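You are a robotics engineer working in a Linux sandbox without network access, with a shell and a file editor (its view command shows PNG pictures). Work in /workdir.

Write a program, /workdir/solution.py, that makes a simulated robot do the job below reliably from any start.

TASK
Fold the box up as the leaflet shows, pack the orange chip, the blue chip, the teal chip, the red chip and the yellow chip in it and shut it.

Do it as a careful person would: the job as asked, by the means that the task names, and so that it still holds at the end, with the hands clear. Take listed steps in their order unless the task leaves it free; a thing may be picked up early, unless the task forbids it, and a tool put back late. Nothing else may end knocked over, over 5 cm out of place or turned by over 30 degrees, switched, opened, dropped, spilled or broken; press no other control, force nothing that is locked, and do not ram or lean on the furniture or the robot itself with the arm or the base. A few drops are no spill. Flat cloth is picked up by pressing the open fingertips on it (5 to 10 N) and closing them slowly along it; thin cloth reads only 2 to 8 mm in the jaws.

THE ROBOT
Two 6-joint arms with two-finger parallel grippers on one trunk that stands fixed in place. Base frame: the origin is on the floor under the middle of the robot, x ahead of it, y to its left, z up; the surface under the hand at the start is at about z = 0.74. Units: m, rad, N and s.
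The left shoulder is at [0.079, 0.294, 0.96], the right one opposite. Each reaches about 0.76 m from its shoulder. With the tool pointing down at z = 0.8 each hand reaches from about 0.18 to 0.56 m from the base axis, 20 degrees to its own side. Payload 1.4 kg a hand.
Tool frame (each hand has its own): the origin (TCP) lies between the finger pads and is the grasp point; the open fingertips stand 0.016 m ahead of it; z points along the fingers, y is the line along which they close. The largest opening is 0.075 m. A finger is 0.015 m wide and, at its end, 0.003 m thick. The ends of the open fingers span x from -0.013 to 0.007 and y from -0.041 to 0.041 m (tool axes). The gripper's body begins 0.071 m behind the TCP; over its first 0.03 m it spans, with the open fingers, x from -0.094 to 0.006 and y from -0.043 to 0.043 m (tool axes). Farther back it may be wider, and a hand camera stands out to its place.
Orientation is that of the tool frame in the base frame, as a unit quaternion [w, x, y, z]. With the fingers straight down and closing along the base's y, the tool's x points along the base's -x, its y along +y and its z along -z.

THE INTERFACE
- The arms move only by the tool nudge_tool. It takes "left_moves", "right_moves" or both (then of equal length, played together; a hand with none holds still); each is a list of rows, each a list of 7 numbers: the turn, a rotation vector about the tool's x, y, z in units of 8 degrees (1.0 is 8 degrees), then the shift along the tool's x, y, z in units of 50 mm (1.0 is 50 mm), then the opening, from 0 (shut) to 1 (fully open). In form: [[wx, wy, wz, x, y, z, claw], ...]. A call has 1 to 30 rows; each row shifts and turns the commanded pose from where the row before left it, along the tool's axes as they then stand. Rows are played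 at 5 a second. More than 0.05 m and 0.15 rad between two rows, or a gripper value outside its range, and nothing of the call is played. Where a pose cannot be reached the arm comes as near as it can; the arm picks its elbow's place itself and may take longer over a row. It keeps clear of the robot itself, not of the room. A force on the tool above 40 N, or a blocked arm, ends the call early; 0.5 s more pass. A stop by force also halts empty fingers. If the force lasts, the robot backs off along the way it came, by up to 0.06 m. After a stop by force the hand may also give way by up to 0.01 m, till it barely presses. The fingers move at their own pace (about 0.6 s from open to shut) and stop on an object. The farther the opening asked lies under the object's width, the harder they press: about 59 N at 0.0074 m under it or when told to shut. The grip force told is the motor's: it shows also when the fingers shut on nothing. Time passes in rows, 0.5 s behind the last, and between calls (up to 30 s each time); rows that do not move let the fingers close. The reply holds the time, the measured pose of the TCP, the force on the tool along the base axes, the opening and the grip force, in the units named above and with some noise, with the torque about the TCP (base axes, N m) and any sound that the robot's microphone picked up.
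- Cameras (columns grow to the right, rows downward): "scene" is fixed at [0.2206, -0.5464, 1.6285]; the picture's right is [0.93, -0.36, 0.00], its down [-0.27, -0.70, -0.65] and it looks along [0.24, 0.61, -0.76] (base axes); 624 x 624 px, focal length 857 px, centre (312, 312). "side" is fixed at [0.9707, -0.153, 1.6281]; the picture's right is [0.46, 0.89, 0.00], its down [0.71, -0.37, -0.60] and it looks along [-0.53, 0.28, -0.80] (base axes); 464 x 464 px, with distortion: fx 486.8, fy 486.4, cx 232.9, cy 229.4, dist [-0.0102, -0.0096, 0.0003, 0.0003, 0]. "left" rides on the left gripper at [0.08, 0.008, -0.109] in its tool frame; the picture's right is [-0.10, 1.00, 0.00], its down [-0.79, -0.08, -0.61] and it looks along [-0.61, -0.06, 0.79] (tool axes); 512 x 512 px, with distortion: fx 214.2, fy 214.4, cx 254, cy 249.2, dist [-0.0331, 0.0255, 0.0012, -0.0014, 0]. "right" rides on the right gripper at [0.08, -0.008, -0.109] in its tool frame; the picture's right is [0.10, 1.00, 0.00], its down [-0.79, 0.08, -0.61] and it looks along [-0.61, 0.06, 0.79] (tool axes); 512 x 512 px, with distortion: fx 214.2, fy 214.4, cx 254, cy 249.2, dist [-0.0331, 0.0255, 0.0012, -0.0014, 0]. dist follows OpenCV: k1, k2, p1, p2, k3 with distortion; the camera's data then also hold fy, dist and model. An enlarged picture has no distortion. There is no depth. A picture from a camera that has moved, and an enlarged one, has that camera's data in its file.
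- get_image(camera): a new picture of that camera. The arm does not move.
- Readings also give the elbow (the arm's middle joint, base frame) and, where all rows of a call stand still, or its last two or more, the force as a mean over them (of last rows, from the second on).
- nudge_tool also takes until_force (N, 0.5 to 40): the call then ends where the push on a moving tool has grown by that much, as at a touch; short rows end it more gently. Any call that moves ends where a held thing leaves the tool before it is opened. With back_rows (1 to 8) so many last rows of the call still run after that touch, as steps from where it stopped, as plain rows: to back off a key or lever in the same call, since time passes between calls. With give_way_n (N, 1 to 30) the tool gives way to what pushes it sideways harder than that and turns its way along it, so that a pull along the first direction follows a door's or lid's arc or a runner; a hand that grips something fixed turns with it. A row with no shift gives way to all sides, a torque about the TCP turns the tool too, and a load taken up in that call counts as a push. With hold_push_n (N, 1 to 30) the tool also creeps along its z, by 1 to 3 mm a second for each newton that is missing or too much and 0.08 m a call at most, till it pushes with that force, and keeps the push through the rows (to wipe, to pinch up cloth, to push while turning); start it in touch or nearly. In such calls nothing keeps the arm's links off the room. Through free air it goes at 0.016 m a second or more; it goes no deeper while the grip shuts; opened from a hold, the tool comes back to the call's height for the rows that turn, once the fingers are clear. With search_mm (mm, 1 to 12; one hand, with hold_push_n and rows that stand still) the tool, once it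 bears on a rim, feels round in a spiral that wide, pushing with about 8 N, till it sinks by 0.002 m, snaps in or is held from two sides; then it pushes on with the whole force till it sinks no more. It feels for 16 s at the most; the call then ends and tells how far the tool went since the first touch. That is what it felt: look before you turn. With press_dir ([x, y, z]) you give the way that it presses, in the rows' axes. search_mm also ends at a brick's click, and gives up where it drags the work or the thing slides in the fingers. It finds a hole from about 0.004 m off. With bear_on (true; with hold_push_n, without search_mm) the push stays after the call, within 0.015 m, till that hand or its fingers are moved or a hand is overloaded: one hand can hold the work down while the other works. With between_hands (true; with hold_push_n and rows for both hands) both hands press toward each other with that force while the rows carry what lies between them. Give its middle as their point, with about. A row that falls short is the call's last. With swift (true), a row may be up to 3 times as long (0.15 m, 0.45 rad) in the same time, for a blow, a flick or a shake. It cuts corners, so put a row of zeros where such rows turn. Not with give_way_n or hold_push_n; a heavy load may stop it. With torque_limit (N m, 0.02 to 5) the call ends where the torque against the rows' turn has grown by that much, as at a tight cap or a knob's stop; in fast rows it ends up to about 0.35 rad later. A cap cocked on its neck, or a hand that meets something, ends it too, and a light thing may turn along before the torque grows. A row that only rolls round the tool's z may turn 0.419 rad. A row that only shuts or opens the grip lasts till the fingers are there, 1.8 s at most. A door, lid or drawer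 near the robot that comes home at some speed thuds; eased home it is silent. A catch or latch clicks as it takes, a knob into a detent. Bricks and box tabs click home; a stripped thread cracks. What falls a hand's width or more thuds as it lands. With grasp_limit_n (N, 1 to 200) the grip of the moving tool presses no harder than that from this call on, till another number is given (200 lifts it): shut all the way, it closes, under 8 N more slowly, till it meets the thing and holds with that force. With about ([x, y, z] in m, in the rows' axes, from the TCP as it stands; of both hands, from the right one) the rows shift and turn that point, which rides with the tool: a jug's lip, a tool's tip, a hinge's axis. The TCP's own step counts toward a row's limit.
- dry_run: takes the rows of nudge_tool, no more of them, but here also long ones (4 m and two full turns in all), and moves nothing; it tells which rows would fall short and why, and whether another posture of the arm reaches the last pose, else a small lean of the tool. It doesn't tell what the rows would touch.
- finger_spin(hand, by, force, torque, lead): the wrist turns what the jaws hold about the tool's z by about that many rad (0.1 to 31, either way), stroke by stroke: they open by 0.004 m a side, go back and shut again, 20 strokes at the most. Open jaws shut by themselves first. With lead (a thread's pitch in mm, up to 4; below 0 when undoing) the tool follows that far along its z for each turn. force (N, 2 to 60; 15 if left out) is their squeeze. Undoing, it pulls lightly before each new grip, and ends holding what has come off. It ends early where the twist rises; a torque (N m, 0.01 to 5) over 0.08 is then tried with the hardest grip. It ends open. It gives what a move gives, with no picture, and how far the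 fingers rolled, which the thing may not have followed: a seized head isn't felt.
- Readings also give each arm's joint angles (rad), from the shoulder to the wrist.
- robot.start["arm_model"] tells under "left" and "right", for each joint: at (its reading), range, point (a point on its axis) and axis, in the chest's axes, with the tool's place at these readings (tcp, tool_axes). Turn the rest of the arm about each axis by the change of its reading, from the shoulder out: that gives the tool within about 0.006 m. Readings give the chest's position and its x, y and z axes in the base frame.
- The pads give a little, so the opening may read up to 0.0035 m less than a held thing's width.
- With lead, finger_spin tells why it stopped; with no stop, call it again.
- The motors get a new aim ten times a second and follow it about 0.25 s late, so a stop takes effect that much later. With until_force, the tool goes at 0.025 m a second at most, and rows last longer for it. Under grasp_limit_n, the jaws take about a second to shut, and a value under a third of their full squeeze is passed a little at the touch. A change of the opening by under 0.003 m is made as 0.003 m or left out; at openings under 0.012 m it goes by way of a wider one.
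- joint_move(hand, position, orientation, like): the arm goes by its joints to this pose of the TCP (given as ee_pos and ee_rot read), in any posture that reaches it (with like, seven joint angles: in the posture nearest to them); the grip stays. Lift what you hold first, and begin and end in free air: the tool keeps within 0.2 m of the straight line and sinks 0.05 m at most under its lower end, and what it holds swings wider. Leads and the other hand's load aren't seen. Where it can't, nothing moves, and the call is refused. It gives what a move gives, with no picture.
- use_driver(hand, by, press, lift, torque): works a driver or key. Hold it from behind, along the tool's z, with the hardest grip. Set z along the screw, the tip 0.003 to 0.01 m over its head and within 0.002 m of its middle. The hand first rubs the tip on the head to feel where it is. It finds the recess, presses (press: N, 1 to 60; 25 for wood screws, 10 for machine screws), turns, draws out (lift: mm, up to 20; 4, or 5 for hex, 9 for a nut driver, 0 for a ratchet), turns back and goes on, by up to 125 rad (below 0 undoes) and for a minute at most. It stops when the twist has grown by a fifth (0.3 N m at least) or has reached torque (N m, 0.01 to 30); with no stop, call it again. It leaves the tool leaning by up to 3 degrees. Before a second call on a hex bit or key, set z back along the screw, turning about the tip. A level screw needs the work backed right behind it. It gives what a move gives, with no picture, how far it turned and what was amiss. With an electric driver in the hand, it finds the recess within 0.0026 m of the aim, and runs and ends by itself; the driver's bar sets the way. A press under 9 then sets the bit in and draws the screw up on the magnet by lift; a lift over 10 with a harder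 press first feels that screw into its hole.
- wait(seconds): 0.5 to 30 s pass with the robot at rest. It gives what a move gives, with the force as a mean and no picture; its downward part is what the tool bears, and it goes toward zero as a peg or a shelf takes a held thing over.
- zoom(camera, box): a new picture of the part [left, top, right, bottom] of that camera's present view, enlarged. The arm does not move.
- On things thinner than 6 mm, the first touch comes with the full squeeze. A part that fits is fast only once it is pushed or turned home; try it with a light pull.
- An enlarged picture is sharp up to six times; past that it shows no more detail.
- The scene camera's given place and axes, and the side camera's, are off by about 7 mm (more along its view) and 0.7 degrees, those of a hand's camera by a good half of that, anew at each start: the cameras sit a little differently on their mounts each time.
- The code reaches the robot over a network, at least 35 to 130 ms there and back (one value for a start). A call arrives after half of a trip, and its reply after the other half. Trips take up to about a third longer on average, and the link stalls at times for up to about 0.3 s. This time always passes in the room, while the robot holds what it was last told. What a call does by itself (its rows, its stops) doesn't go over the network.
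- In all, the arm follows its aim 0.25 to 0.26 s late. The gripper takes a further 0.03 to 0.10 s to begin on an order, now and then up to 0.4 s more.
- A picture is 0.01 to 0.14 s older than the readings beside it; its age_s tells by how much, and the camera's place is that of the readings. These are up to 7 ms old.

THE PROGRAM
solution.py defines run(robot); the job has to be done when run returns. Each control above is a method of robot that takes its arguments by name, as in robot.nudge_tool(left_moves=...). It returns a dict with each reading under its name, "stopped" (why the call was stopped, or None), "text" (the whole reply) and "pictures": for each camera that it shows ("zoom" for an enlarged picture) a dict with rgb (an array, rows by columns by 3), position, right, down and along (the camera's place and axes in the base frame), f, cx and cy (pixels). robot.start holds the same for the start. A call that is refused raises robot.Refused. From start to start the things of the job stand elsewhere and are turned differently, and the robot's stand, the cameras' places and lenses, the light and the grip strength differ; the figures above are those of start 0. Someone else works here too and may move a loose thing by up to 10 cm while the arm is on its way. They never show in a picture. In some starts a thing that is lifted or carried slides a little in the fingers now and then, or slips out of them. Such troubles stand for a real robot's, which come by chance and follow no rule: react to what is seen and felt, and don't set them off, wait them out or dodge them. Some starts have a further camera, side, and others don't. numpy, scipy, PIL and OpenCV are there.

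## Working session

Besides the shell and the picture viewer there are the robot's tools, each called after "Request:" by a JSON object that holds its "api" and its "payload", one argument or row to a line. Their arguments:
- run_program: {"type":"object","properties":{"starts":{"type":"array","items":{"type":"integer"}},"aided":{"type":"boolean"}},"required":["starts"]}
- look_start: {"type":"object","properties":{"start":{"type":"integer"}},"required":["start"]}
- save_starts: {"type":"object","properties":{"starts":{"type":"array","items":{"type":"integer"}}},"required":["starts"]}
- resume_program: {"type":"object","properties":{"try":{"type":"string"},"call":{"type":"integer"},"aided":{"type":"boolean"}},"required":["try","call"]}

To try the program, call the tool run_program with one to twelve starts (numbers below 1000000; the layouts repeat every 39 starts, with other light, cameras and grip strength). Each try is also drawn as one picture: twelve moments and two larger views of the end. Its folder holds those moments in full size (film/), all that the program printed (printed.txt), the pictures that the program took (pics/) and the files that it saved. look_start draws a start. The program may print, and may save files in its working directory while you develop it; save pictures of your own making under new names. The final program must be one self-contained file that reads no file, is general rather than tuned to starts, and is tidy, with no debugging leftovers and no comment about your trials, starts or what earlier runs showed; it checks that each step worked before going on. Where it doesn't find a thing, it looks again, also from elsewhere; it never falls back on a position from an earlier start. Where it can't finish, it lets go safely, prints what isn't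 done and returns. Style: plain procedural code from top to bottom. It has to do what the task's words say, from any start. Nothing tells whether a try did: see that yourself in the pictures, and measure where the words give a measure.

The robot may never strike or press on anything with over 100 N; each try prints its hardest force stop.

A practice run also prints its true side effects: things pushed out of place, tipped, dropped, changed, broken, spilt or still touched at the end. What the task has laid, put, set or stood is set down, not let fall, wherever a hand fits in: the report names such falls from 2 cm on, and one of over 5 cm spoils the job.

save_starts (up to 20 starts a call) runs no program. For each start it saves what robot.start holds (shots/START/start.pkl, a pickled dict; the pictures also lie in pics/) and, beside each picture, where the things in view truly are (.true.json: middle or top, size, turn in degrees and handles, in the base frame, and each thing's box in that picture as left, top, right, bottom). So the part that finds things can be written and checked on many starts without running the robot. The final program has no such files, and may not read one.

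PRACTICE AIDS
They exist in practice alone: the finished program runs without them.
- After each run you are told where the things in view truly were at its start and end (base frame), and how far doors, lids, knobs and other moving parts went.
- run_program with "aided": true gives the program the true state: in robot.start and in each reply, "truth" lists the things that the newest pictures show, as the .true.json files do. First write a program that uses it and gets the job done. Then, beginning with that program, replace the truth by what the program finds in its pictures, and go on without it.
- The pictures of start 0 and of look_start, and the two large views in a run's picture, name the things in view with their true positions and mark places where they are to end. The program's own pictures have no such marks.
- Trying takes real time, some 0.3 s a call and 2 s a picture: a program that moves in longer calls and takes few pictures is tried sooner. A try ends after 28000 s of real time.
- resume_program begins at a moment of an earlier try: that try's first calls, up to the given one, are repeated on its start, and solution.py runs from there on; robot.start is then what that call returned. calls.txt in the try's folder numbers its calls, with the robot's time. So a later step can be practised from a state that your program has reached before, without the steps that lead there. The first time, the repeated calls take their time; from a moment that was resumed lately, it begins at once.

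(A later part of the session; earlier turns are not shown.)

```bash
cd /workdir; wc -l src/*.py
```

```text
[ctx10] vision wired in: src c_see_box, c_see_chips, c_to_look; build ./b.sh a_ b_ c_ d_ e_ z_ (z_ = dev log only)
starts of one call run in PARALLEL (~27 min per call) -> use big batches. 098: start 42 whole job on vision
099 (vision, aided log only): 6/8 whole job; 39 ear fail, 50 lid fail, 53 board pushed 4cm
  154 src/a_geom.py
  244 src/b_arm.py
   65 src/c_cam.py
  267 src/c_see_box.py
   99 src/c_see_chips.py
  147 src/c_to_look.py
  346 src/d_fold.py
  236 src/e_pack.py
   10 src/x1.py
  129 src/z_dev.py
 1697 total
```

```bash
cd /workdir/src; cat a_*.py b_*.py
```

```text
"""Fold a roll-end mailer from its flat blank, pack five chips in it and shut it.

Poses are 4x4 matrices in the base frame; lengths are in m and angles in rad unless they pass through D().
The box's own frame has x to its right, y toward the lid and its origin in the middle of its floor.
"""
import math
import re

import cv2
import numpy as np
from scipy.ndimage import maximum_filter
from scipy.optimize import least_squares
from scipy.spatial.transform import Rotation

D = math.radians
UP = np.array([0.0, 0.0, 1.0])
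TABLE = 0.74
CARD = 0.003
TIP = 0.016
OPEN = 0.075


class Blocked(Exception):
    """A move was out of reach or ended early."""


class Stuck(Exception):
    """A step did not work, also when it was tried again."""


# ---------------------------------------------------------------- geometry

def unit(v):
    v = np.asarray(v, float)
    return v / np.linalg.norm(v)


def wrap(angle):
    return (angle + math.pi) % (2 * math.pi) - math.pi


def turn(vec):
    return cv2.Rodrigues(np.asarray(vec, float))[0]


def turn_of(R):
    return Rotation.from_matrix(R).as_rotvec()


def frame(R=np.eye(3), p=(0, 0, 0)):
    T = np.eye(4)
    T[:3, :3], T[:3, 3] = R, p
    return T


def inverse(T):
    return frame(T[:3, :3].T, -T[:3, :3].T @ T[:3, 3])


def apply(T, points):
    return np.asarray(points, float) @ T[:3, :3].T + T[:3, 3]


def twist(x):
    return frame(turn(x[:3]), x[3:6])


def twist_of(T):
    return np.r_[turn_of(T[:3, :3]), T[:3, 3]]


def shifted(T, v):
    return frame(T[:3, :3], T[:3, 3] + v)


def lifted(T, dz):
    return shifted(T, dz * UP)


def hinge(point, axis, angle):
    R = turn(np.asarray(axis, float) * angle)
    return frame(R, point - R @ point)


def flat_pose(x, y, yaw, z=TABLE + CARD / 2):
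    return frame(turn(UP * yaw), (x, y, z))


def yaw_of(T):
    return math.atan2(T[1, 0], T[0, 0])


def tool_axes(heading, pitch=0.0, lean=0.0):
    """Fingers down with the camera looking toward heading; pitch swings the tips that way, lean to its left."""
    return turn(UP * heading) @ turn([lean, 0, 0]) @ turn([0, -pitch, 0]) @ np.diag([-1.0, 1, -1])


def tip_at(point, R, tip=(0.004, 0, TIP)):
    """The tool pose with axes R that has the given point of the tool at point."""
    return frame(R, point - R @ tip)


# ---------------------------------------------------------------- the blank

def make_panels():
    """name: (parent, point on the crease, crease axis, outline), for the flat blank."""
    def whole(half):
        return half + [(-x, y) for x, y in half[::-1]]

    def own(s, points):
        return [(s * x, y) for x, y in points][::s]

    panels = {
        "floor": (None, (0, 0), (1, 0), whole([(96.5, -69), (96.5, 69)])),
        "front wall": ("floor", (0, -69), (-1, 0), whole([(97.9, -114.2), (97.9, -76), (96.5, -69)])),
        "wall top": ("front wall", (0, -114.2), (-1, 0), whole([(93.3, -120.9), (93.6, -114.2)])),
        "inner wall": ("wall top", (0, -120.9), (-1, 0),
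                       whole([(35.2, -162.5), (37, -165.5), (68.8, -165.5), (70.6, -162.5), (90.9, -162.5), (93.3, -120.9)])),
        "back wall": ("floor", (0, 69), (1, 0), whole([(96.5, 69), (96.5, 114)])),
        "lid": ("back wall", (0, 114), (1, 0), whole([(92.5, 114), (92.5, 242.2)])),
        "flap": ("lid", (0, 242.2), (1, 0), whole([(87.3, 242.2), (75.8, 278.8)])),
    }
    for tag, s in (("right", 1), ("left", -1)):
        panels[tag + " side"] = ("floor", (s * 96.5, 0), (0, -s),
                                 own(s, [(96.5, -65.8), (141.5, -65.8), (141.5, 65.8), (96.5, 65.8)]))
        panels[tag + " front ear"] = (tag + " side", (s * 119.6, -65.6), (-1, 0),
                                      own(s, [(99.8, -123.4), (129.4, -123.4), (139.4, -103.8), (139.4, -65.6), (99.8, -65.6)]))
        panels[tag + " back ear"] = (tag + " side", (s * 119.6, 65.6), (1, 0),
                                     own(s, [(99.8, 65.6), (139.6, 65.6), (139.6, 98.1), (129.6, 117.9), (99.8, 117.9)]))
        panels[tag + " wing"] = ("lid", (s * 92.3, 190), (0, -s),
                                 own(s, [(92.3, 120.2), (99, 121.7), (106.5, 127), (114.1, 135), (129.3, 162.1), (129.3, 221.1), (92.3, 235.5)]))
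    return {name: (parent, np.r_[point, 0] / 1000, np.r_[axis, 0.0], np.array(outline) / 1000)
            for name, (parent, point, axis, outline) in panels.items()}


PANELS = make_panels()
NAMES = list(PANELS)
OUTLINE = np.array([(x, y, 0) for panel in PANELS.values() for x, y in panel[3]])
MIDDLE = np.array([0, 0.057, 0])
BOX = {"pose": None, "angles": dict.fromkeys(NAMES[1:], 0.0), "wrapped": False}


def panel_frames(pose, angles):
    """For each panel, the map from flat-blank coordinates to the frame that pose is given in; angles in degrees."""
    frames = {}
    for name, (parent, point, axis, _) in PANELS.items():
        frames[name] = pose if parent is None else frames[parent] @ hinge(point, axis, D(angles.get(name, 0)))
    return frames


def crease_frame(name, pose):
    """A frame on the table at this panel's crease, with x pointing out over the panel."""
    _, point, axis, _ = PANELS[name]
    return pose @ frame(turn(UP * math.atan2(axis[0], -axis[1])), point)
# ---------------------------------------------------------------- the arms

SHOULDER = {"left": np.array([0.06, 0.3, 0.96]), "right": np.array([0.06, -0.3, 0.96])}
LOW = np.array([-2.55, -1.5, 0.12, -1.52, 0.06, -2.04])
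HIGH = np.array([2.55, 2.03, 3.03, 1.52, 3.08, 2.04])
# An arm at the joint angles HOME, from its shoulder: a point on each axis with that axis, and the tool.
HOME = np.array([0, 0, 1, 1, 1, 0]) * math.pi / 2
JOINTS = np.array([[[0, 0, 0], [0, 0, -1]], [[0.02, 0, 0], [0, 1, 0]], [[0.02, 0, 0.264], [0, 1, 0]],
                   [[0.265, 0, 0.324], [0, 1, 0]], [[0.265, 0, 0.25], [1, 0, 0]], [[0.265, 0, 0.25], [0, 0, 1]]])
TOOL = frame(np.diag([-1.0, 1, -1]), (0.221, 0, 0.0837))
# Give per N m of each joint: of its motor, which the readings show, and of its gear, which they do not.
SOFT = np.array([0.0038, 0.0035, 0.005, 0.06, 0.057, 0.1])
SAG = np.radians([0, 0.04, 0.1, 0.6, 0.4, 0])
PARK = {"left": frame(tool_axes(0.6, 0.4), (0.33, 0.52, 0.95)), "right": frame(tool_axes(0, 0.4), (0.36, -0.3, 0.95))}
NOW = {}
ARMS = {}


def fk(hand, q):
    """The tool pose for six joint angles, and each joint's point and axis."""
    T, joints = frame(p=SHOULDER[hand]), []
    for (point, axis), angle in zip(JOINTS, q - HOME):
        joints.append((apply(T, point), T[:3, :3] @ axis))
        T = T @ hinge(point, axis, angle)
    return T @ TOOL, joints


def ik(hand, T):
    """Joint angles for a tool pose, elbow up; None where it is too far."""
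    w = apply(T, (-0.044, 0, -0.1663)) - SHOULDER[hand]
    azimuth = math.atan2(w[1], w[0])
    R = turn(UP * -azimuth) @ T[:3, :3]
    pitch, lean = math.atan2(R[0, 2], -R[2, 2]), math.asin(np.clip(R[1, 2], -1, 1))
    x, z = math.hypot(w[0], w[1]) - 0.02 - 0.074 * math.sin(pitch), w[2] + 0.074 * math.cos(pitch)
    upper, fore, kink = 0.264, math.hypot(0.245, 0.06), math.atan2(0.06, 0.245)
    c = (x * x + z * z - upper ** 2 - fore ** 2) / (2 * upper * fore)
    if abs(c) >= 1:
        return None
    bend = math.acos(c)
    shoulder = math.atan2(x, z) - math.atan2(fore * math.sin(bend), upper + fore * math.cos(bend))
    rest = turn([-lean, 0, 0]) @ turn([0, pitch, 0]) @ R
    return np.array([-azimuth, shoulder, bend + kink, math.pi - pitch - shoulder - bend - kink, math.pi / 2 + lean,
                     math.atan2(-rest[0, 1], rest[1, 1])])


def sag(T, joints):
    """How far the arm's own weight bends its gears."""
    points, axes = np.array(joints).transpose(1, 0, 2)
    masses = [(1.47, (points[1] + points[2]) / 2, 2), (0.98, (points[2] + points[3]) / 2, 3), (0.87, points[4], 4),
              (0.7, apply(T, (-0.04, 0, -0.1)), 6)]
    levers = np.array([sum(kg * (p - points[j]) for kg, p, borne_by in masses if j < borne_by) for j in range(6)])
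    return -9.81 * SAG * (axes[:, 0] * levers[:, 1] - axes[:, 1] * levers[:, 0])


def margin(hand, T):
    """How far, in rad, the pose lies inside the joints' ranges."""
    q = ik(hand, T)
    return -9 if q is None else min((q - LOW).min(), (HIGH - q).min())


def radial(hand, point):
    return math.atan2(*(point - SHOULDER[hand])[1::-1])


def radius(hand, point):
    return np.linalg.norm((point - SHOULDER[hand])[:2])


def far_pitch(point, least):
    """How many degrees the right hand has to be tipped out to reach a point near the table."""
    return max(least, 31 + (radius("right", point) - 0.6) * 230)


def read_pose(hand):
    w, x, y, z = NOW["reply"][hand + "_ee_rot"]
    return frame(Rotation.from_quat([x, y, z, w]).as_matrix(), NOW["reply"][hand + "_ee_pos"])


def read_gap(hand):
    return NOW["reply"][hand + "_finger_gap"]


def read_grip(hand):
    return NOW["reply"][hand + "_grip_force"]


def true_pose(hand):
    """Where the tool really is, by its readings, the calibration and the load that the motors show."""
    arm = ARMS[hand]
    q = ik(hand, read_pose(hand))
    bent = SAG / SOFT * (q - ik(hand, arm["aim"]) + arm["bias"])
    return lifted(arm["shift"] @ fk(hand, q + arm["offsets"] + sag(*fk(hand, q)) + bent)[0], arm["level"])


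def aim_for(hand, T, load=None):
    """The command that puts the real tool at T while it bears load: (force on the tool, its point in the tool)."""
    arm = ARMS[hand]
    q = ik(hand, inverse(arm["shift"]) @ lifted(T, -arm["level"]))
    if q is not None:
        pose, joints = fk(hand, q)
        q = q - arm["offsets"] - sag(pose, joints) + arm["trim"]
        if load is not None:
            q -= (SOFT + SAG) * [np.cross(apply(pose, load[1]) - point, load[0]) @ axis for point, axis in joints]
    if q is None or (q < LOW).any() or (q > HIGH).any() or ik(hand, fk(hand, q)[0]) is None:
        raise Blocked(f"the {hand} hand cannot reach {T[:3, 3].round(2)}")
    return fk(hand, q)[0]


def between(hand, a, b, step, swing):
    """Poses from a to b on a straight line, turning the way the joints would."""
    qa, qb = ik(hand, a), ik(hand, b)
    n = max(1, math.ceil(np.linalg.norm(b[:3, 3] - a[:3, 3]) / step), math.ceil(np.linalg.norm(turn_of(a[:3, :3].T @ b[:3, :3])) / swing))
    if n > 3:
        n = max(n, math.ceil(abs(qb - qa).max() / swing))
    while True:
        poses = [frame(fk(hand, qa + (qb - qa) * t)[0][:3, :3], a[:3, 3] + (b[:3, 3] - a[:3, 3]) * t) for t in np.arange(1, n + 1) / n]
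        if all(np.linalg.norm(turn_of(p[:3, :3].T @ q[:3, :3])) < 0.148 for p, q in zip([a] + poses, poses)):
            return poses
        n += 1


def rows_for(start, path):
    rows = []
    for pose, gap in path:
        d = twist_of(inverse(start) @ pose)
        rows.append([*map(float, d[:3] / D(8)), *map(float, d[3:] / 0.05), float(np.clip(gap / OPEN, 0, 1))])
        start = pose
    return rows


def move(hand, poses, gap=None, load=None, step=0.03, swing=0.12, holding=False, **options):
    """Take the real tool through poses; gap and load hold for all of them or are given for each."""
    arm = ARMS[hand]
    poses = [poses] if isinstance(poses, np.ndarray) else poses
    gaps = np.broadcast_to(arm["gap"] if gap is None else gap, len(poses))
    loads = load if isinstance(load, list) else [load] * len(poses)
    path, last, last_gap = [], arm["aim"], gaps[0]
    for pose, gap, load in zip(poses, gaps, loads):
        part = between(hand, last, aim_for(hand, pose, load), step, swing)
        path += zip(part, np.linspace(last_gap, gap, len(part) + 1)[1:])
        last, last_gap = part[-1], gap
    slips = 0
    while path:
        reply = NOW["reply"] = NOW["robot"].nudge_tool(**{hand + "_moves": rows_for(arm["aim"], path[:30])}, **options)
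        NOW["clicks"] += reply["text"].count("click")
        arm["aim"], arm["gap"] = path[:30][-1]
        stopped = reply["stopped"] or ("out of reach" if "out of reach" in reply["text"] else "")
        if not stopped:
            path = path[30:]
            continue
        # A stop sets the commands of both hands back to where the hands stand.
        other = "left" if hand == "right" else "right"
        pressing = ARMS[other]["aim"]
        for reset in (hand, other) if reply["stopped"] else (hand,):
            ARMS[reset].update(aim=read_pose(reset), unsure=True)
        slips += 1
        # Card that slides between the fingers ends a call too, which matters only when something is carried.
        if holding or slips > 8 or "held thing" not in stopped:
            arm["gap"] = min(read_gap(hand), OPEN) if read_grip(hand) < 15 else 0
            raise Blocked(stopped)
        if np.linalg.norm((pressing - ARMS[other]["aim"])[:3, 3]) > 0.005:
            back = [(pose, ARMS[other]["gap"]) for pose in between(other, ARMS[other]["aim"], pressing, step, swing)]
            NOW["robot"].nudge_tool(**{other + "_moves": rows_for(ARMS[other]["aim"], back)})
            ARMS[other]["aim"] = pressing
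        row = re.search(r"row (\d+)", stopped)
        path = path[min(int(row[1]) if row else 30, len(path)) - 1:]
        path = [(pose, path[0][1]) for pose in between(hand, arm["aim"], path[0][0], step, swing)] + path[1:]


def can_go(hand, poses):
    """Whether the hand gets through these poses within its reach and clear of the robot."""
    try:
        aims = [ARMS[hand]["aim"]] + [aim_for(hand, T) for T in poses]
    except Blocked:
        return False
    path = [(pose, OPEN) for a, b in zip(aims, aims[1:]) for pose in between(hand, a, b, 0.05, 0.14)[::-3][::-1]]
    try:
        return "short" not in NOW["robot"].dry_run(**{hand + "_moves": rows_for(aims[0], path)})["text"]
    except NOW["robot"].Refused:
        return False


def settle(hand, T, gap=None, **options):
    """Go to T in free air and trim away the error that the joints' friction leaves."""
    arm = ARMS[hand]
    arm["trim"] = arm["bias"]
    move(hand, [T] * 2, gap, **options)
    arm["trim"] = np.clip(ik(hand, arm["aim"]) - ik(hand, read_pose(hand)), -0.03, 0.03)
    arm["bias"] = 0.7 * arm["bias"] + 0.3 * arm["trim"]


def correct(hand, T, gain):
    """Trim the next commands by a share of the way that is still missing to T."""
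    arm = ARMS[hand]
    error = ik(hand, inverse(arm["shift"]) @ T) - ik(hand, inverse(arm["shift"]) @ true_pose(hand))
    most = np.array([0.02, 0.02, 0.025, 0.12, 0.12, 0.05])
    arm["trim"] = np.clip(arm["trim"] + gain * error, -most, most)


def restate(hand):
    """Rows are relative, and a stop leaves their origin unsure; a joint move in free air fixes it again."""
    T = read_pose(hand)
    x, y, z, w = map(float, Rotation.from_matrix(T[:3, :3]).as_quat())
    NOW["reply"] = NOW["robot"].joint_move(hand=hand, position=T[:3, 3].tolist(), orientation=[w, x, y, z],
                                           like=NOW["reply"][hand + "_joint angles"])
    ARMS[hand].update(aim=T, unsure=False)


def rise(hand, height=0.085):
    """Go straight up until the fingertips are this high above the table, tipping the hand out where reach asks for it."""
    T = true_pose(hand)
    dz = TABLE + TIP + height - T[2, 3]
    if dz > 0.003:
        axis = np.cross(T[:3, 3] - SHOULDER[hand], UP)
        tipped = [lifted(frame(turn(unit(axis) * a) @ T[:3, :3], T[:3, 3]), dz) for a in (0, 0.15, 0.3, 0.45)]
        move(hand, max(tipped, key=lambda U: min(margin(hand, U), 0.12, margin(hand, T))))
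    if ARMS[hand]["unsure"]:
        restate(hand)


def hover(hand, T, gap=None, height=0.085):
    """Rise to the travelling height and go over T."""
    rise(hand, height)
    move(hand, lifted(T, max(0, TABLE + TIP + height - T[2, 3])), gap)


def park(hand, height=0.12):
    rise(hand, height)
    move(hand, PARK[hand])


def let_go(hand):
    """Open the fingers, take the load off the hand and lift it."""
    ARMS[hand]["trim"] = ARMS[hand]["bias"]
    for _ in range(3):
        try:
            move(hand, [lifted(true_pose(hand), 0.003)] * 2, min(read_gap(hand) + 0.014, OPEN), grasp_limit_n=200)
            return rise(hand)
        except Blocked:
            continue


def wait(seconds):
    NOW["reply"] = NOW["robot"].wait(seconds=seconds)
```

```bash
cd /workdir/src; cat d_*.py
```

```text
# ---------------------------------------------------------------- moving the box

def land(hand, T, gap, load, wide=np.zeros(3)):
    """Come down on T, from the side by wide, and build up the load; the touch tells how far off the hand's height was."""
    hover(hand, shifted(T, wide), gap)
    if wide.any():
        move(hand, lifted(shifted(T, wide), 0.012), step=0.02)
    settle(hand, lifted(T, 0.007))
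    move(hand, [lifted(T, -0.001)] * 2 + [T] * 3, load=[None] * 2 + [(load[0] * k, load[1]) for k in (0.5, 1, 1)])
    for _ in range(2):
        error = (apply(T, load[1]) - apply(true_pose(hand), load[1]))[2] - 0.0008
        if abs(error) > 0.0005:
            ARMS[hand]["level"] = np.clip(ARMS[hand]["level"] + error, -0.007, 0.007)
            move(hand, [T] * 2, load=load)


def slide(goal):
    """Drag the flat blank to goal under two fingertips."""
    way = (goal[:3, 3] - BOX["pose"][:3, 3]) * 1.1
    spots = apply(BOX["pose"], [(x, y, CARD / 2) for x in (-0.04, 0, 0.04) for y in (-0.02, 0.02, 0.17)])
    start = min(spots, key=lambda p: max(abs(radius("left", p + k * way) - 0.38) + 3 * max(0, 0.33 - (p + k * way)[0]) for k in (0, 1)))
    far = max(radius("left", start), radius("left", start + way))
    R = tool_axes(radial("left", start + way / 2), max(0, far - 0.41) * 4)
    path = [tip_at(start + t * way, R) for t in np.linspace(0, 1, 6)]
    press, drag = (12 * UP, (0.004, 0, TIP)), (12 * UP - 4.8 * unit(way), (0.004, 0, TIP))
    land("left", path[0], 0.06, press)
    move("left", path + path[-1:], load=drag, step=0.012, swing=0.06)
    BOX["pose"] = shifted(BOX["pose"], way / 1.1)
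    move("left", [path[-1], lifted(path[-1], 0.05)])


def carry(goal):
    """Take the box by a raised side as far toward goal as one grip allows."""
    start = BOX["pose"]
    a, b, swing = apply(start, MIDDLE), apply(goal, MIDDLE), wrap(yaw_of(goal) - yaw_of(start))
    grips = [frame(turn([0, s * D(90 - BOX["angles"][side]), 0]), (s * 0.0965, 0, 0)) @ frame(tool_axes(heading), (0, 0, 0.034))
             for s, side in ((1, "right side"), (-1, "left side")) if BOX["angles"][side] > 55 for heading in (D(90), D(-90))]
    if not grips:
        raise Stuck("no side stands up to carry the box by")
    for share in (1, 0.7, 0.5, 0.3):
        end = b if share == 1 else np.array([0.41, 0.35, b[2]])
        stops = [frame(turn(UP * (yaw_of(start) + swing * share * t)), a + (end - a) * t) @ frame(p=-MIDDLE)
                 for t in np.linspace(0, 1, max(3, int(abs(swing * share) / 0.2) + 1))]
        for pitch in (0, 15, -15, 30, -30):
            tilted = [grip @ frame(turn([0, D(pitch), 0])) for grip in grips]
            fit = [min(min(margin("left", lifted(stop @ grip, 0.05)), 0.4) - 0.08
                       - 3 * max(0, 0.25 - radius("left", (stop @ grip)[:3, 3])) for stop in stops) for grip in tilted]
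            if max(fit) > 0:
                break
        if max(fit) > 0:
            break
    grip = tilted[int(np.argmax(fit))]
    hover("left", start @ grip, 0.04)
    settle("left", lifted(start @ grip, 0.04))
    move("left", start @ grip)
    move("left", [start @ grip] * 3, 0, grasp_limit_n=20)
    if read_gap("left") > 0.0007:
        move("left", [lifted(stop @ grip, 0.004) for stop in stops] + [stops[-1] @ grip] * 2, step=0.015, swing=0.08)
        BOX["pose"] = stops[-1]
    move("left", [BOX["pose"] @ grip] * 2, 0.04, grasp_limit_n=200)


def bring(goal, near=0.015, square=7, how=carry):
    """Put the box at goal, unless it is near enough to it."""
    for _ in range(7):
        error = inverse(goal) @ BOX["pose"]
        if np.linalg.norm(error[:3, 3]) < near and (how is slide or abs(yaw_of(error)) < D(square)):
            return
        attempt(how, goal)
        look()
    raise Stuck("the box could not be moved into reach")


def attempt(step, *args, **options):
    """Run a step; if a move in it is stopped, free the hands so that the caller can look and try again."""
    try:
        return step(*args, **options)
    except Blocked:
        for hand in ("right", "left"):
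            if true_pose(hand)[2, 3] < TABLE + 0.13:
                let_go(hand)
        return None


# ---------------------------------------------------------------- folding one crease with one hand

def facing(hand, crease):
    """+1 or -1: the way along the crease in which the hand's camera looks away from the shoulder."""
    return 1 if math.sin(radial(hand, crease[:3, 3]) - yaw_of(crease)) > 0 else -1


def astride(crease, side, inset, roll, gap, dz=0.0):
    """Jaws across the crease: one fingertip on the card, inset inside it, and the hand rolled inward about that tip."""
    R = turn([0, -roll, 0]) @ tool_axes(side * math.pi / 2)
    middle = np.array([gap / 2 * math.cos(roll) - inset, 0, CARD / 2 + dz + gap / 2 * math.sin(roll)])
    return crease @ frame(R, middle - R[:, 2] * TIP)


def inner_load(side, gap, force, share=1.0):
    return force * UP, (0.004, side * gap * (share - 0.5), TIP)


def unhand(crease, side, inset, roll, force):
    """Open the jaws about the inner fingertip, so that the panel springs back slowly, and lift the hand."""
    gaps = np.linspace(read_gap("left"), OPEN, 5)[1:]
    move("left", [astride(crease, side, inset, roll, gap) for gap in gaps]
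         + [astride(crease, side, inset, roll * k, OPEN, dz) for k, dz in ((0.5, 0.008), (0, 0.03), (0, 0.085))],
         [*gaps, OPEN, OPEN, OPEN],
         [inner_load(side, gap, force * k) for gap, k in zip(gaps, (0.8, 0.6, 0.4, 0.2))] + [None] * 3, grasp_limit_n=200)


def roll_up(name, length, goal, hold):
    """One pass at a crease: one fingertip holds the card down while the other lifts the panel's edge by a roll of the hand.

    Once the panel stands clear of the finger, the jaws shut and bend it to goal degrees. Tells whether they did.
    """
    crease, angle = crease_frame(name, BOX["pose"]), D(max(BOX["angles"][name], 0))
    side, steep = facing("left", crease), angle > D(55)
    force = 14 if steep or angle > D(28) else np.interp(radius("left", crease[:3, 3]), (0.32, 0.39), (15, 21))
    span, height = max(length * math.cos(angle), 0) + CARD / 2 * math.sin(angle), length * math.sin(angle)
    flat, low = height < 0.002, height < 0.008
    inset = min(0.067 - span, 0.02 if flat else length + 0.006 if steep else 0.03)
    gap = min(inset + span + (0.007 if low else 0.014), OPEN)
    level = -CARD / gap
    both = inner_load(side, gap, force, 0.75 if low else 0.85)
    land("left", astride(crease, side, inset, level, gap), gap, both, crease[:3, 0] * (0 if flat else 0.01))
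    # Near the shoulder the joints' friction swells the force reading, which leaves less room under its limit.
    force = max(force - max(np.linalg.norm(NOW["reply"]["left_contact_force"]) - 27, 0), 12)
    squeeze, both = force / 2 if height < 0.015 else 6, (force * UP, both[1])
    gaps = np.linspace(gap, inset + span - 0.004, 4)[[1, 2, 3, 3, 3]]
    move("left", [astride(crease, side, inset, level, max(g, inset + span)) for g in gaps], gaps, both, grasp_limit_n=min(squeeze, 7.9))
    inset = np.clip(read_gap("left") - span, inset - 0.006, inset)
    depth = height - (span + inset) * math.sin(level)

    def width(roll):
        return inset * math.cos(roll) + math.sqrt(max(length ** 2 - (depth + inset * math.sin(roll)) ** 2, (0.6 * length) ** 2))

    def firm(roll):
        return force + 5 * math.sin(roll)

    top = D(28 if flat else 22 if steep else 35 if height < 0.018 else 40)
    if low and read_grip("left") < 4:
        move("left", [astride(crease, side, inset, level, width(level))] * 3, width(level) - 0.006, both)
        inset = read_gap("left") - span
    rolls = np.r_[level, np.linspace(level + D(2), top, int((top - level) / (0.06 if low else 0.1)) + 1)]
    move("left", [astride(crease, side, inset, r, width(r)) for r in rolls], [width(r) - 0.006 for r in rolls],
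         [both] + [inner_load(side, width(r), firm(r)) for r in rolls[1:]], swing=0.145, grasp_limit_n=squeeze)
    gap = read_gap("left")
    free = depth + inset * math.sin(top) > 0.7 * length and read_grip("left") < 3.5 and gap > width(top) - 0.01
    if free:
        # Past upright the hand rolls on, so that the outer fingertip keeps a long lever on the panel.
        angles = np.radians(np.linspace(50, goal, 40))
        rolls = np.maximum(top, np.interp(angles, (D(90), D(130)), (0, D(38))))
        widths = np.where(angles - rolls > math.pi / 2, (inset * np.sin(angles) + 0.0025) / np.sin(angles - rolls),
                          inset * np.cos(rolls) + length * np.cos(angles - rolls) + 0.0025)
        end = min(gap, widths[-1])
        gaps = np.r_[np.linspace(gap, end, max(int((gap - end) / 0.0032), 1) + 1)[1:], end]
        rolls = np.interp(gaps, widths[::-1], rolls[::-1])
        move("left", [astride(crease, side, inset, r, g) for r, g in zip(rolls, gaps)], gaps,
             [inner_load(side, g, firm(r)) for r, g in zip(rolls, gaps)], grasp_limit_n=12)
        top = rolls[-1]
        wait(hold)
    unhand(crease, side, inset, top, firm(top))
    return free


def curl(name, length, want, goal, station):
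    """Bend a panel past its place, pass by pass, until it springs back to no less than want degrees."""
    for _ in range(14):
        if BOX["angles"][name] >= want:
            return
        bring(station, 0.03, 14, carry if max(BOX["angles"]["left side"], BOX["angles"]["right side"]) > 55 else slide)
        if BOX["angles"][name] < 55:
            attempt(roll_up, name, length, min(goal, 135), 3 if want > 80 else 15)
        elif attempt(roll_up, name, length, goal, 15):
            goal = min(goal + 6, 160)
        look(name)
    if BOX["angles"][name] < want - 3:
        raise Stuck(f"the {name} does not stay folded")


def first_side():
    """The side that is easiest to fold with the blank turned as it lies, and where to drag the blank for it."""
    yaw, choices = yaw_of(BOX["pose"]), []
    for x in np.arange(0.33, 0.52, 0.015):
        for y in np.arange(0.2, 0.5, 0.02):
            pose = flat_pose(x, y, yaw)
            low, high = apply(pose, OUTLINE).min(0), apply(pose, OUTLINE).max(0)
            crowded = max(0, 0.17 - low[0]) + max(0, high[0] - 0.64) + 0.1 * (on_board(apply(pose, OUTLINE * 1.1)) > 0)
            for name in ("right side", "left side"):
                crease = crease_frame(name, pose)
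                side = facing("left", crease)
                room = min(margin("left", astride(crease, side, 0.025, roll, OPEN, dz)) for roll, dz in ((0, 0.085), (D(50), 0)))
                choices.append((min(room, 0.35) - 10 * crowded - 10 * max(0, 0.34 - crease[0, 3])
                                - 3 * abs(radius("left", crease[:3, 3]) - 0.37) - 0.5 * np.linalg.norm((pose - BOX["pose"])[:3, 3]),
                                name, pose))
    return max(choices, key=lambda choice: choice[0])[1:]


def sweep_ear(name, anchor, path, hold):
    """One fingertip holds the floor down while the other swings the ear in along path: (degrees, m from its crease)."""
    sx, sy = (int(k) for k in np.sign(PANELS[name][1][:2]))

    def spot(degrees, r):
        return apply(BOX["pose"], (sx * (0.0965 - r * math.sin(D(degrees))), sy * (0.0656 + r * math.cos(D(degrees))), 0))

    held = spot(anchor, 0.066 if sy < 0 else 0.06)

    def pose(degrees, r, roll=D(5)):
        v = spot(degrees, r) - held
        gap = np.linalg.norm(v) / math.cos(roll)
        return astride(frame(turn(UP * math.atan2(v[1], v[0])), held), sx * sy, 0, roll, gap) @ frame(p=(-0.007, 0, 0)), gap

    T, gap = pose(*path[0], D(1.5))
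    land("left", T, gap, inner_load(sx * sy, gap, 11), T[:3, 1] * np.sign(T[:3, 1] @ (T[:3, 3] - held)) * 0.012 * (path[0][0] < 0))
    points = [(1 - t) * np.array(a) + t * np.array(b) for a, b in zip(path, path[1:]) for t in np.arange(0, 1, 0.2)] + [path[-1]] * 2
    poses, gaps = zip(*[pose(*point) for point in points])
    move("left", poses, gaps, [inner_load(sx * sy, gap, 11) for gap in gaps])
    wait(hold)
    move("left", poses[-2::-2], gaps[-2::-2], [inner_load(sx * sy, gap, 8) for gap in gaps[-2::-2]])
    hover("left", poses[-2::-2][-1])


def fold_ear(name, station):
    for _ in range(6):
        angle = BOX["angles"][name]
        if angle > 72:
            return
        bring(station, 0.03, 14)
        if angle < 25:
            attempt(sweep_ear, name, 56, [(-33, 0.032), (15, 0.025), (80, 0.022)], 2)
        else:
            attempt(sweep_ear, name, 98, [(min(angle - 35, 20), 0.03), (90, 0.024), (140, 0.03)], 12)
        look(name)
    if BOX["angles"][name] < 65:
        raise Stuck(f"the {name} does not stay folded")


def square_up(name):
    """Push a side that leans out back upright."""
    crease = crease_frame(name, BOX["pose"])
    side, inset, roll = facing("left", crease), 0.035, D(4)
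    land("left", astride(crease, side, inset, roll, 0.07), 0.07, inner_load(side, 0.07, 12))
    gaps = np.r_[np.linspace(0.07, inset, 8)[1:], inset, inset]
    move("left", [astride(crease, side, inset, roll, gap) for gap in gaps], gaps, [inner_load(side, gap, 12) for gap in gaps], grasp_limit_n=6)
    unhand(crease, side, inset, roll, 12)


# ---------------------------------------------------------------- the front wall

def wall_grip(hand, pitch, x, z, roll, gap):
    """Jaws across the front wall with the outer fingertip x outside its crease and z above it; roll in degrees."""
    crease = crease_frame("front wall", BOX["pose"])
    R = turn([0, -D(roll), 0]) @ tool_axes(facing(hand, crease) * math.pi / 2, D(pitch))
    return crease @ tip_at(np.array([x - gap / 2 * math.cos(D(roll)), 0, z - gap / 2 * math.sin(D(roll))]), R, (0.005, 0, TIP))


def wrap_wall():
    """The left hand holds the floor down; the right raises the front wall and wraps the inner wall over the ears."""
    crease = crease_frame("front wall", BOX["pose"])
    side, pitch = facing("right", crease), far_pitch(apply(crease, (-0.03, 0, 0)), 30)

    def way(degrees):
        return np.array([math.cos(D(degrees)), math.sin(D(degrees))])

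    def tips(outer, inner):
        v = np.subtract(outer, inner)
        return (*outer, math.degrees(math.atan2(v[1], v[0])), np.linalg.norm(v))

    # Each key is x, z, roll and gap as in wall_grip and the force on the outer tip; then its rows and its corrected parts.
    lift = [((0.058, 0.0025, -25, OPEN, 0, 0), 2, 0), ((0.0465, 0.002, -25, OPEN, 7, 0), 4, 0)]
    lift += [((*(0.0465 * way(a + 3)), -25, OPEN, *(7 * way(a) - 4 * way(a + 90))), 4, 0) for a in (25, 50)]
    over = [((0.06, 0.012, -25, OPEN, 0, 0), 4, 0), ((0.054, 0.005, -35, 0.066, 0, 0), 4, 0), ((0.038, 0.005, -38, 0.066, 0, 0), 4, 0)]
    over += [((*(0.029 * way(a - 3)), roll, 0.066, *(-5 * way(a + 90))), 2, 2) for a, roll in ((30, -48), (60, -54))]
    over += [((0.007, 0.029, -57, 0.066, 4, -1), 2, 2), ((0.007, 0.029, -57, 0.048, 3, -1), 2, 3),
             ((*tips((0.008, 0.029), (-0.026, 0.046)), 1, 5), 2, 4), ((*tips((0.006, 0.023), (-0.024, 0.031)), 1, 4), 2, 3),
             ((*tips((0.004, 0.016), (-0.018, 0.018)), 0, 2), 2, 3)]
    land("left", tip_at(apply(BOX["pose"], (-0.01, 0.025, CARD / 2)), tool_axes(yaw_of(BOX["pose"]), D(10), D(-33)), (0.005, 0, TIP)),
         0, (15 * UP, (0.005, 0, TIP)))
    last = np.array([0.062, -CARD / 2, -25, OPEN, 0, 8])
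    start, wide = wall_grip("right", pitch, *last[:4]), 0.018 * crease[:3, 0]
    hover("right", shifted(start, wide), OPEN, 0.12)
    land("right", start, OPEN, (8 * UP, (0.005, -side * OPEN / 2, TIP)), wide)
    for k, (key, rows, corrected) in enumerate(lift + over):
        if k == len(lift):
            wait(3)
        for part in np.split(np.linspace(last, key, rows * max(corrected, 1) + 1)[1:], max(corrected, 1)):
            keys = [*part, part[-1]]
            move("right", [wall_grip("right", pitch, *p[:4]) for p in keys], [p[3] for p in [last, *part]],
                 [(crease[:3, :3] @ (p[4], 0, p[5]), (0.005, -side * p[3] / 2, TIP)) for p in keys])
            last = part[-1]
            if corrected:
                correct("right", wall_grip("right", pitch, *last[:4]), 0.6)
    # The tabs drag on the floor; rocking the shutting jaws walks them up to their slots.
    move("right", [wall_grip("right", pitch, 0.004, 0.009, 3, 0.022)] * 3, 0.022)
    for k, roll in enumerate((3, -2, -7, -12, 2, -4, -10) * 2):
        if k > 3 and read_gap("right") < 0.0105:
            break
        move("right", [wall_grip("right", pitch, 0.003, 0.009, roll, read_gap("right"))] * 3, 0, grasp_limit_n=40)
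    move("right", [wall_grip("right", pitch, 0.003, 0.009, 0, 0.012)] * 3, 0.03, grasp_limit_n=200)
    ARMS["right"]["trim"] = ARMS["right"]["bias"]
    rise("right", 0.1)
    park("right")
    move("left", true_pose("left"))


def seat_tabs(squeeze, push):
    """Pinch the double wall and push it down until both tabs click into their slots."""
    def grip(z):
        return wall_grip("left", 0, -0.003, z, 0, 0)

    hover("left", grip(0.025), 0.03)
    settle("left", grip(0.06))
    move("left", [grip(0.025)] * 2)
    move("left", [grip(0.025)] * 4, 0, grasp_limit_n=squeeze)
    for force in np.linspace(push - 18, push, 4):
        if NOW["clicks"] < 2:
            move("left", [grip(0.022)] * 3, 0, (force * UP, (0.005, 0, TIP)))
    move("left", [grip(0.022)] * 4, 0.02, grasp_limit_n=200)


def tip_back():
    """Rock the box back over its rear crease, so that the back wall and the lid stand off the table afterwards."""
    def rocked(degrees):
        return BOX["pose"] @ hinge(PANELS["back wall"][1], (-1, 0, 0), D(degrees))

    grip = max((frame(tool_axes(0, D(pitch)), (0, -0.066, 0.028)) for pitch in range(0, 45, 5)),
               key=lambda grip: min(margin("left", rocked(a) @ grip) for a in (0, 40, 80)))
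    hover("left", rocked(0) @ grip, 0.035, 0.09)
    settle("left", lifted(rocked(0) @ grip, 0.04))
    move("left", rocked(0) @ grip)
    move("left", [rocked(0) @ grip] * 3, 0, grasp_limit_n=200)
    move("left", [rocked(a) @ grip for a in np.linspace(0, 80, 15)])
    wait(15)
    move("left", [rocked(a) @ grip for a in np.linspace(80, 0, 14)] + [rocked(0) @ grip])
    move("left", [rocked(0) @ grip] * 2, 0.035)


def raise_back(station):
    for _ in range(3):
        bring(station)
        attempt(tip_back)
        look("back wall")
        if BOX["angles"]["back wall"] > 22:
            return
    raise Stuck("the back wall does not stay up")
```

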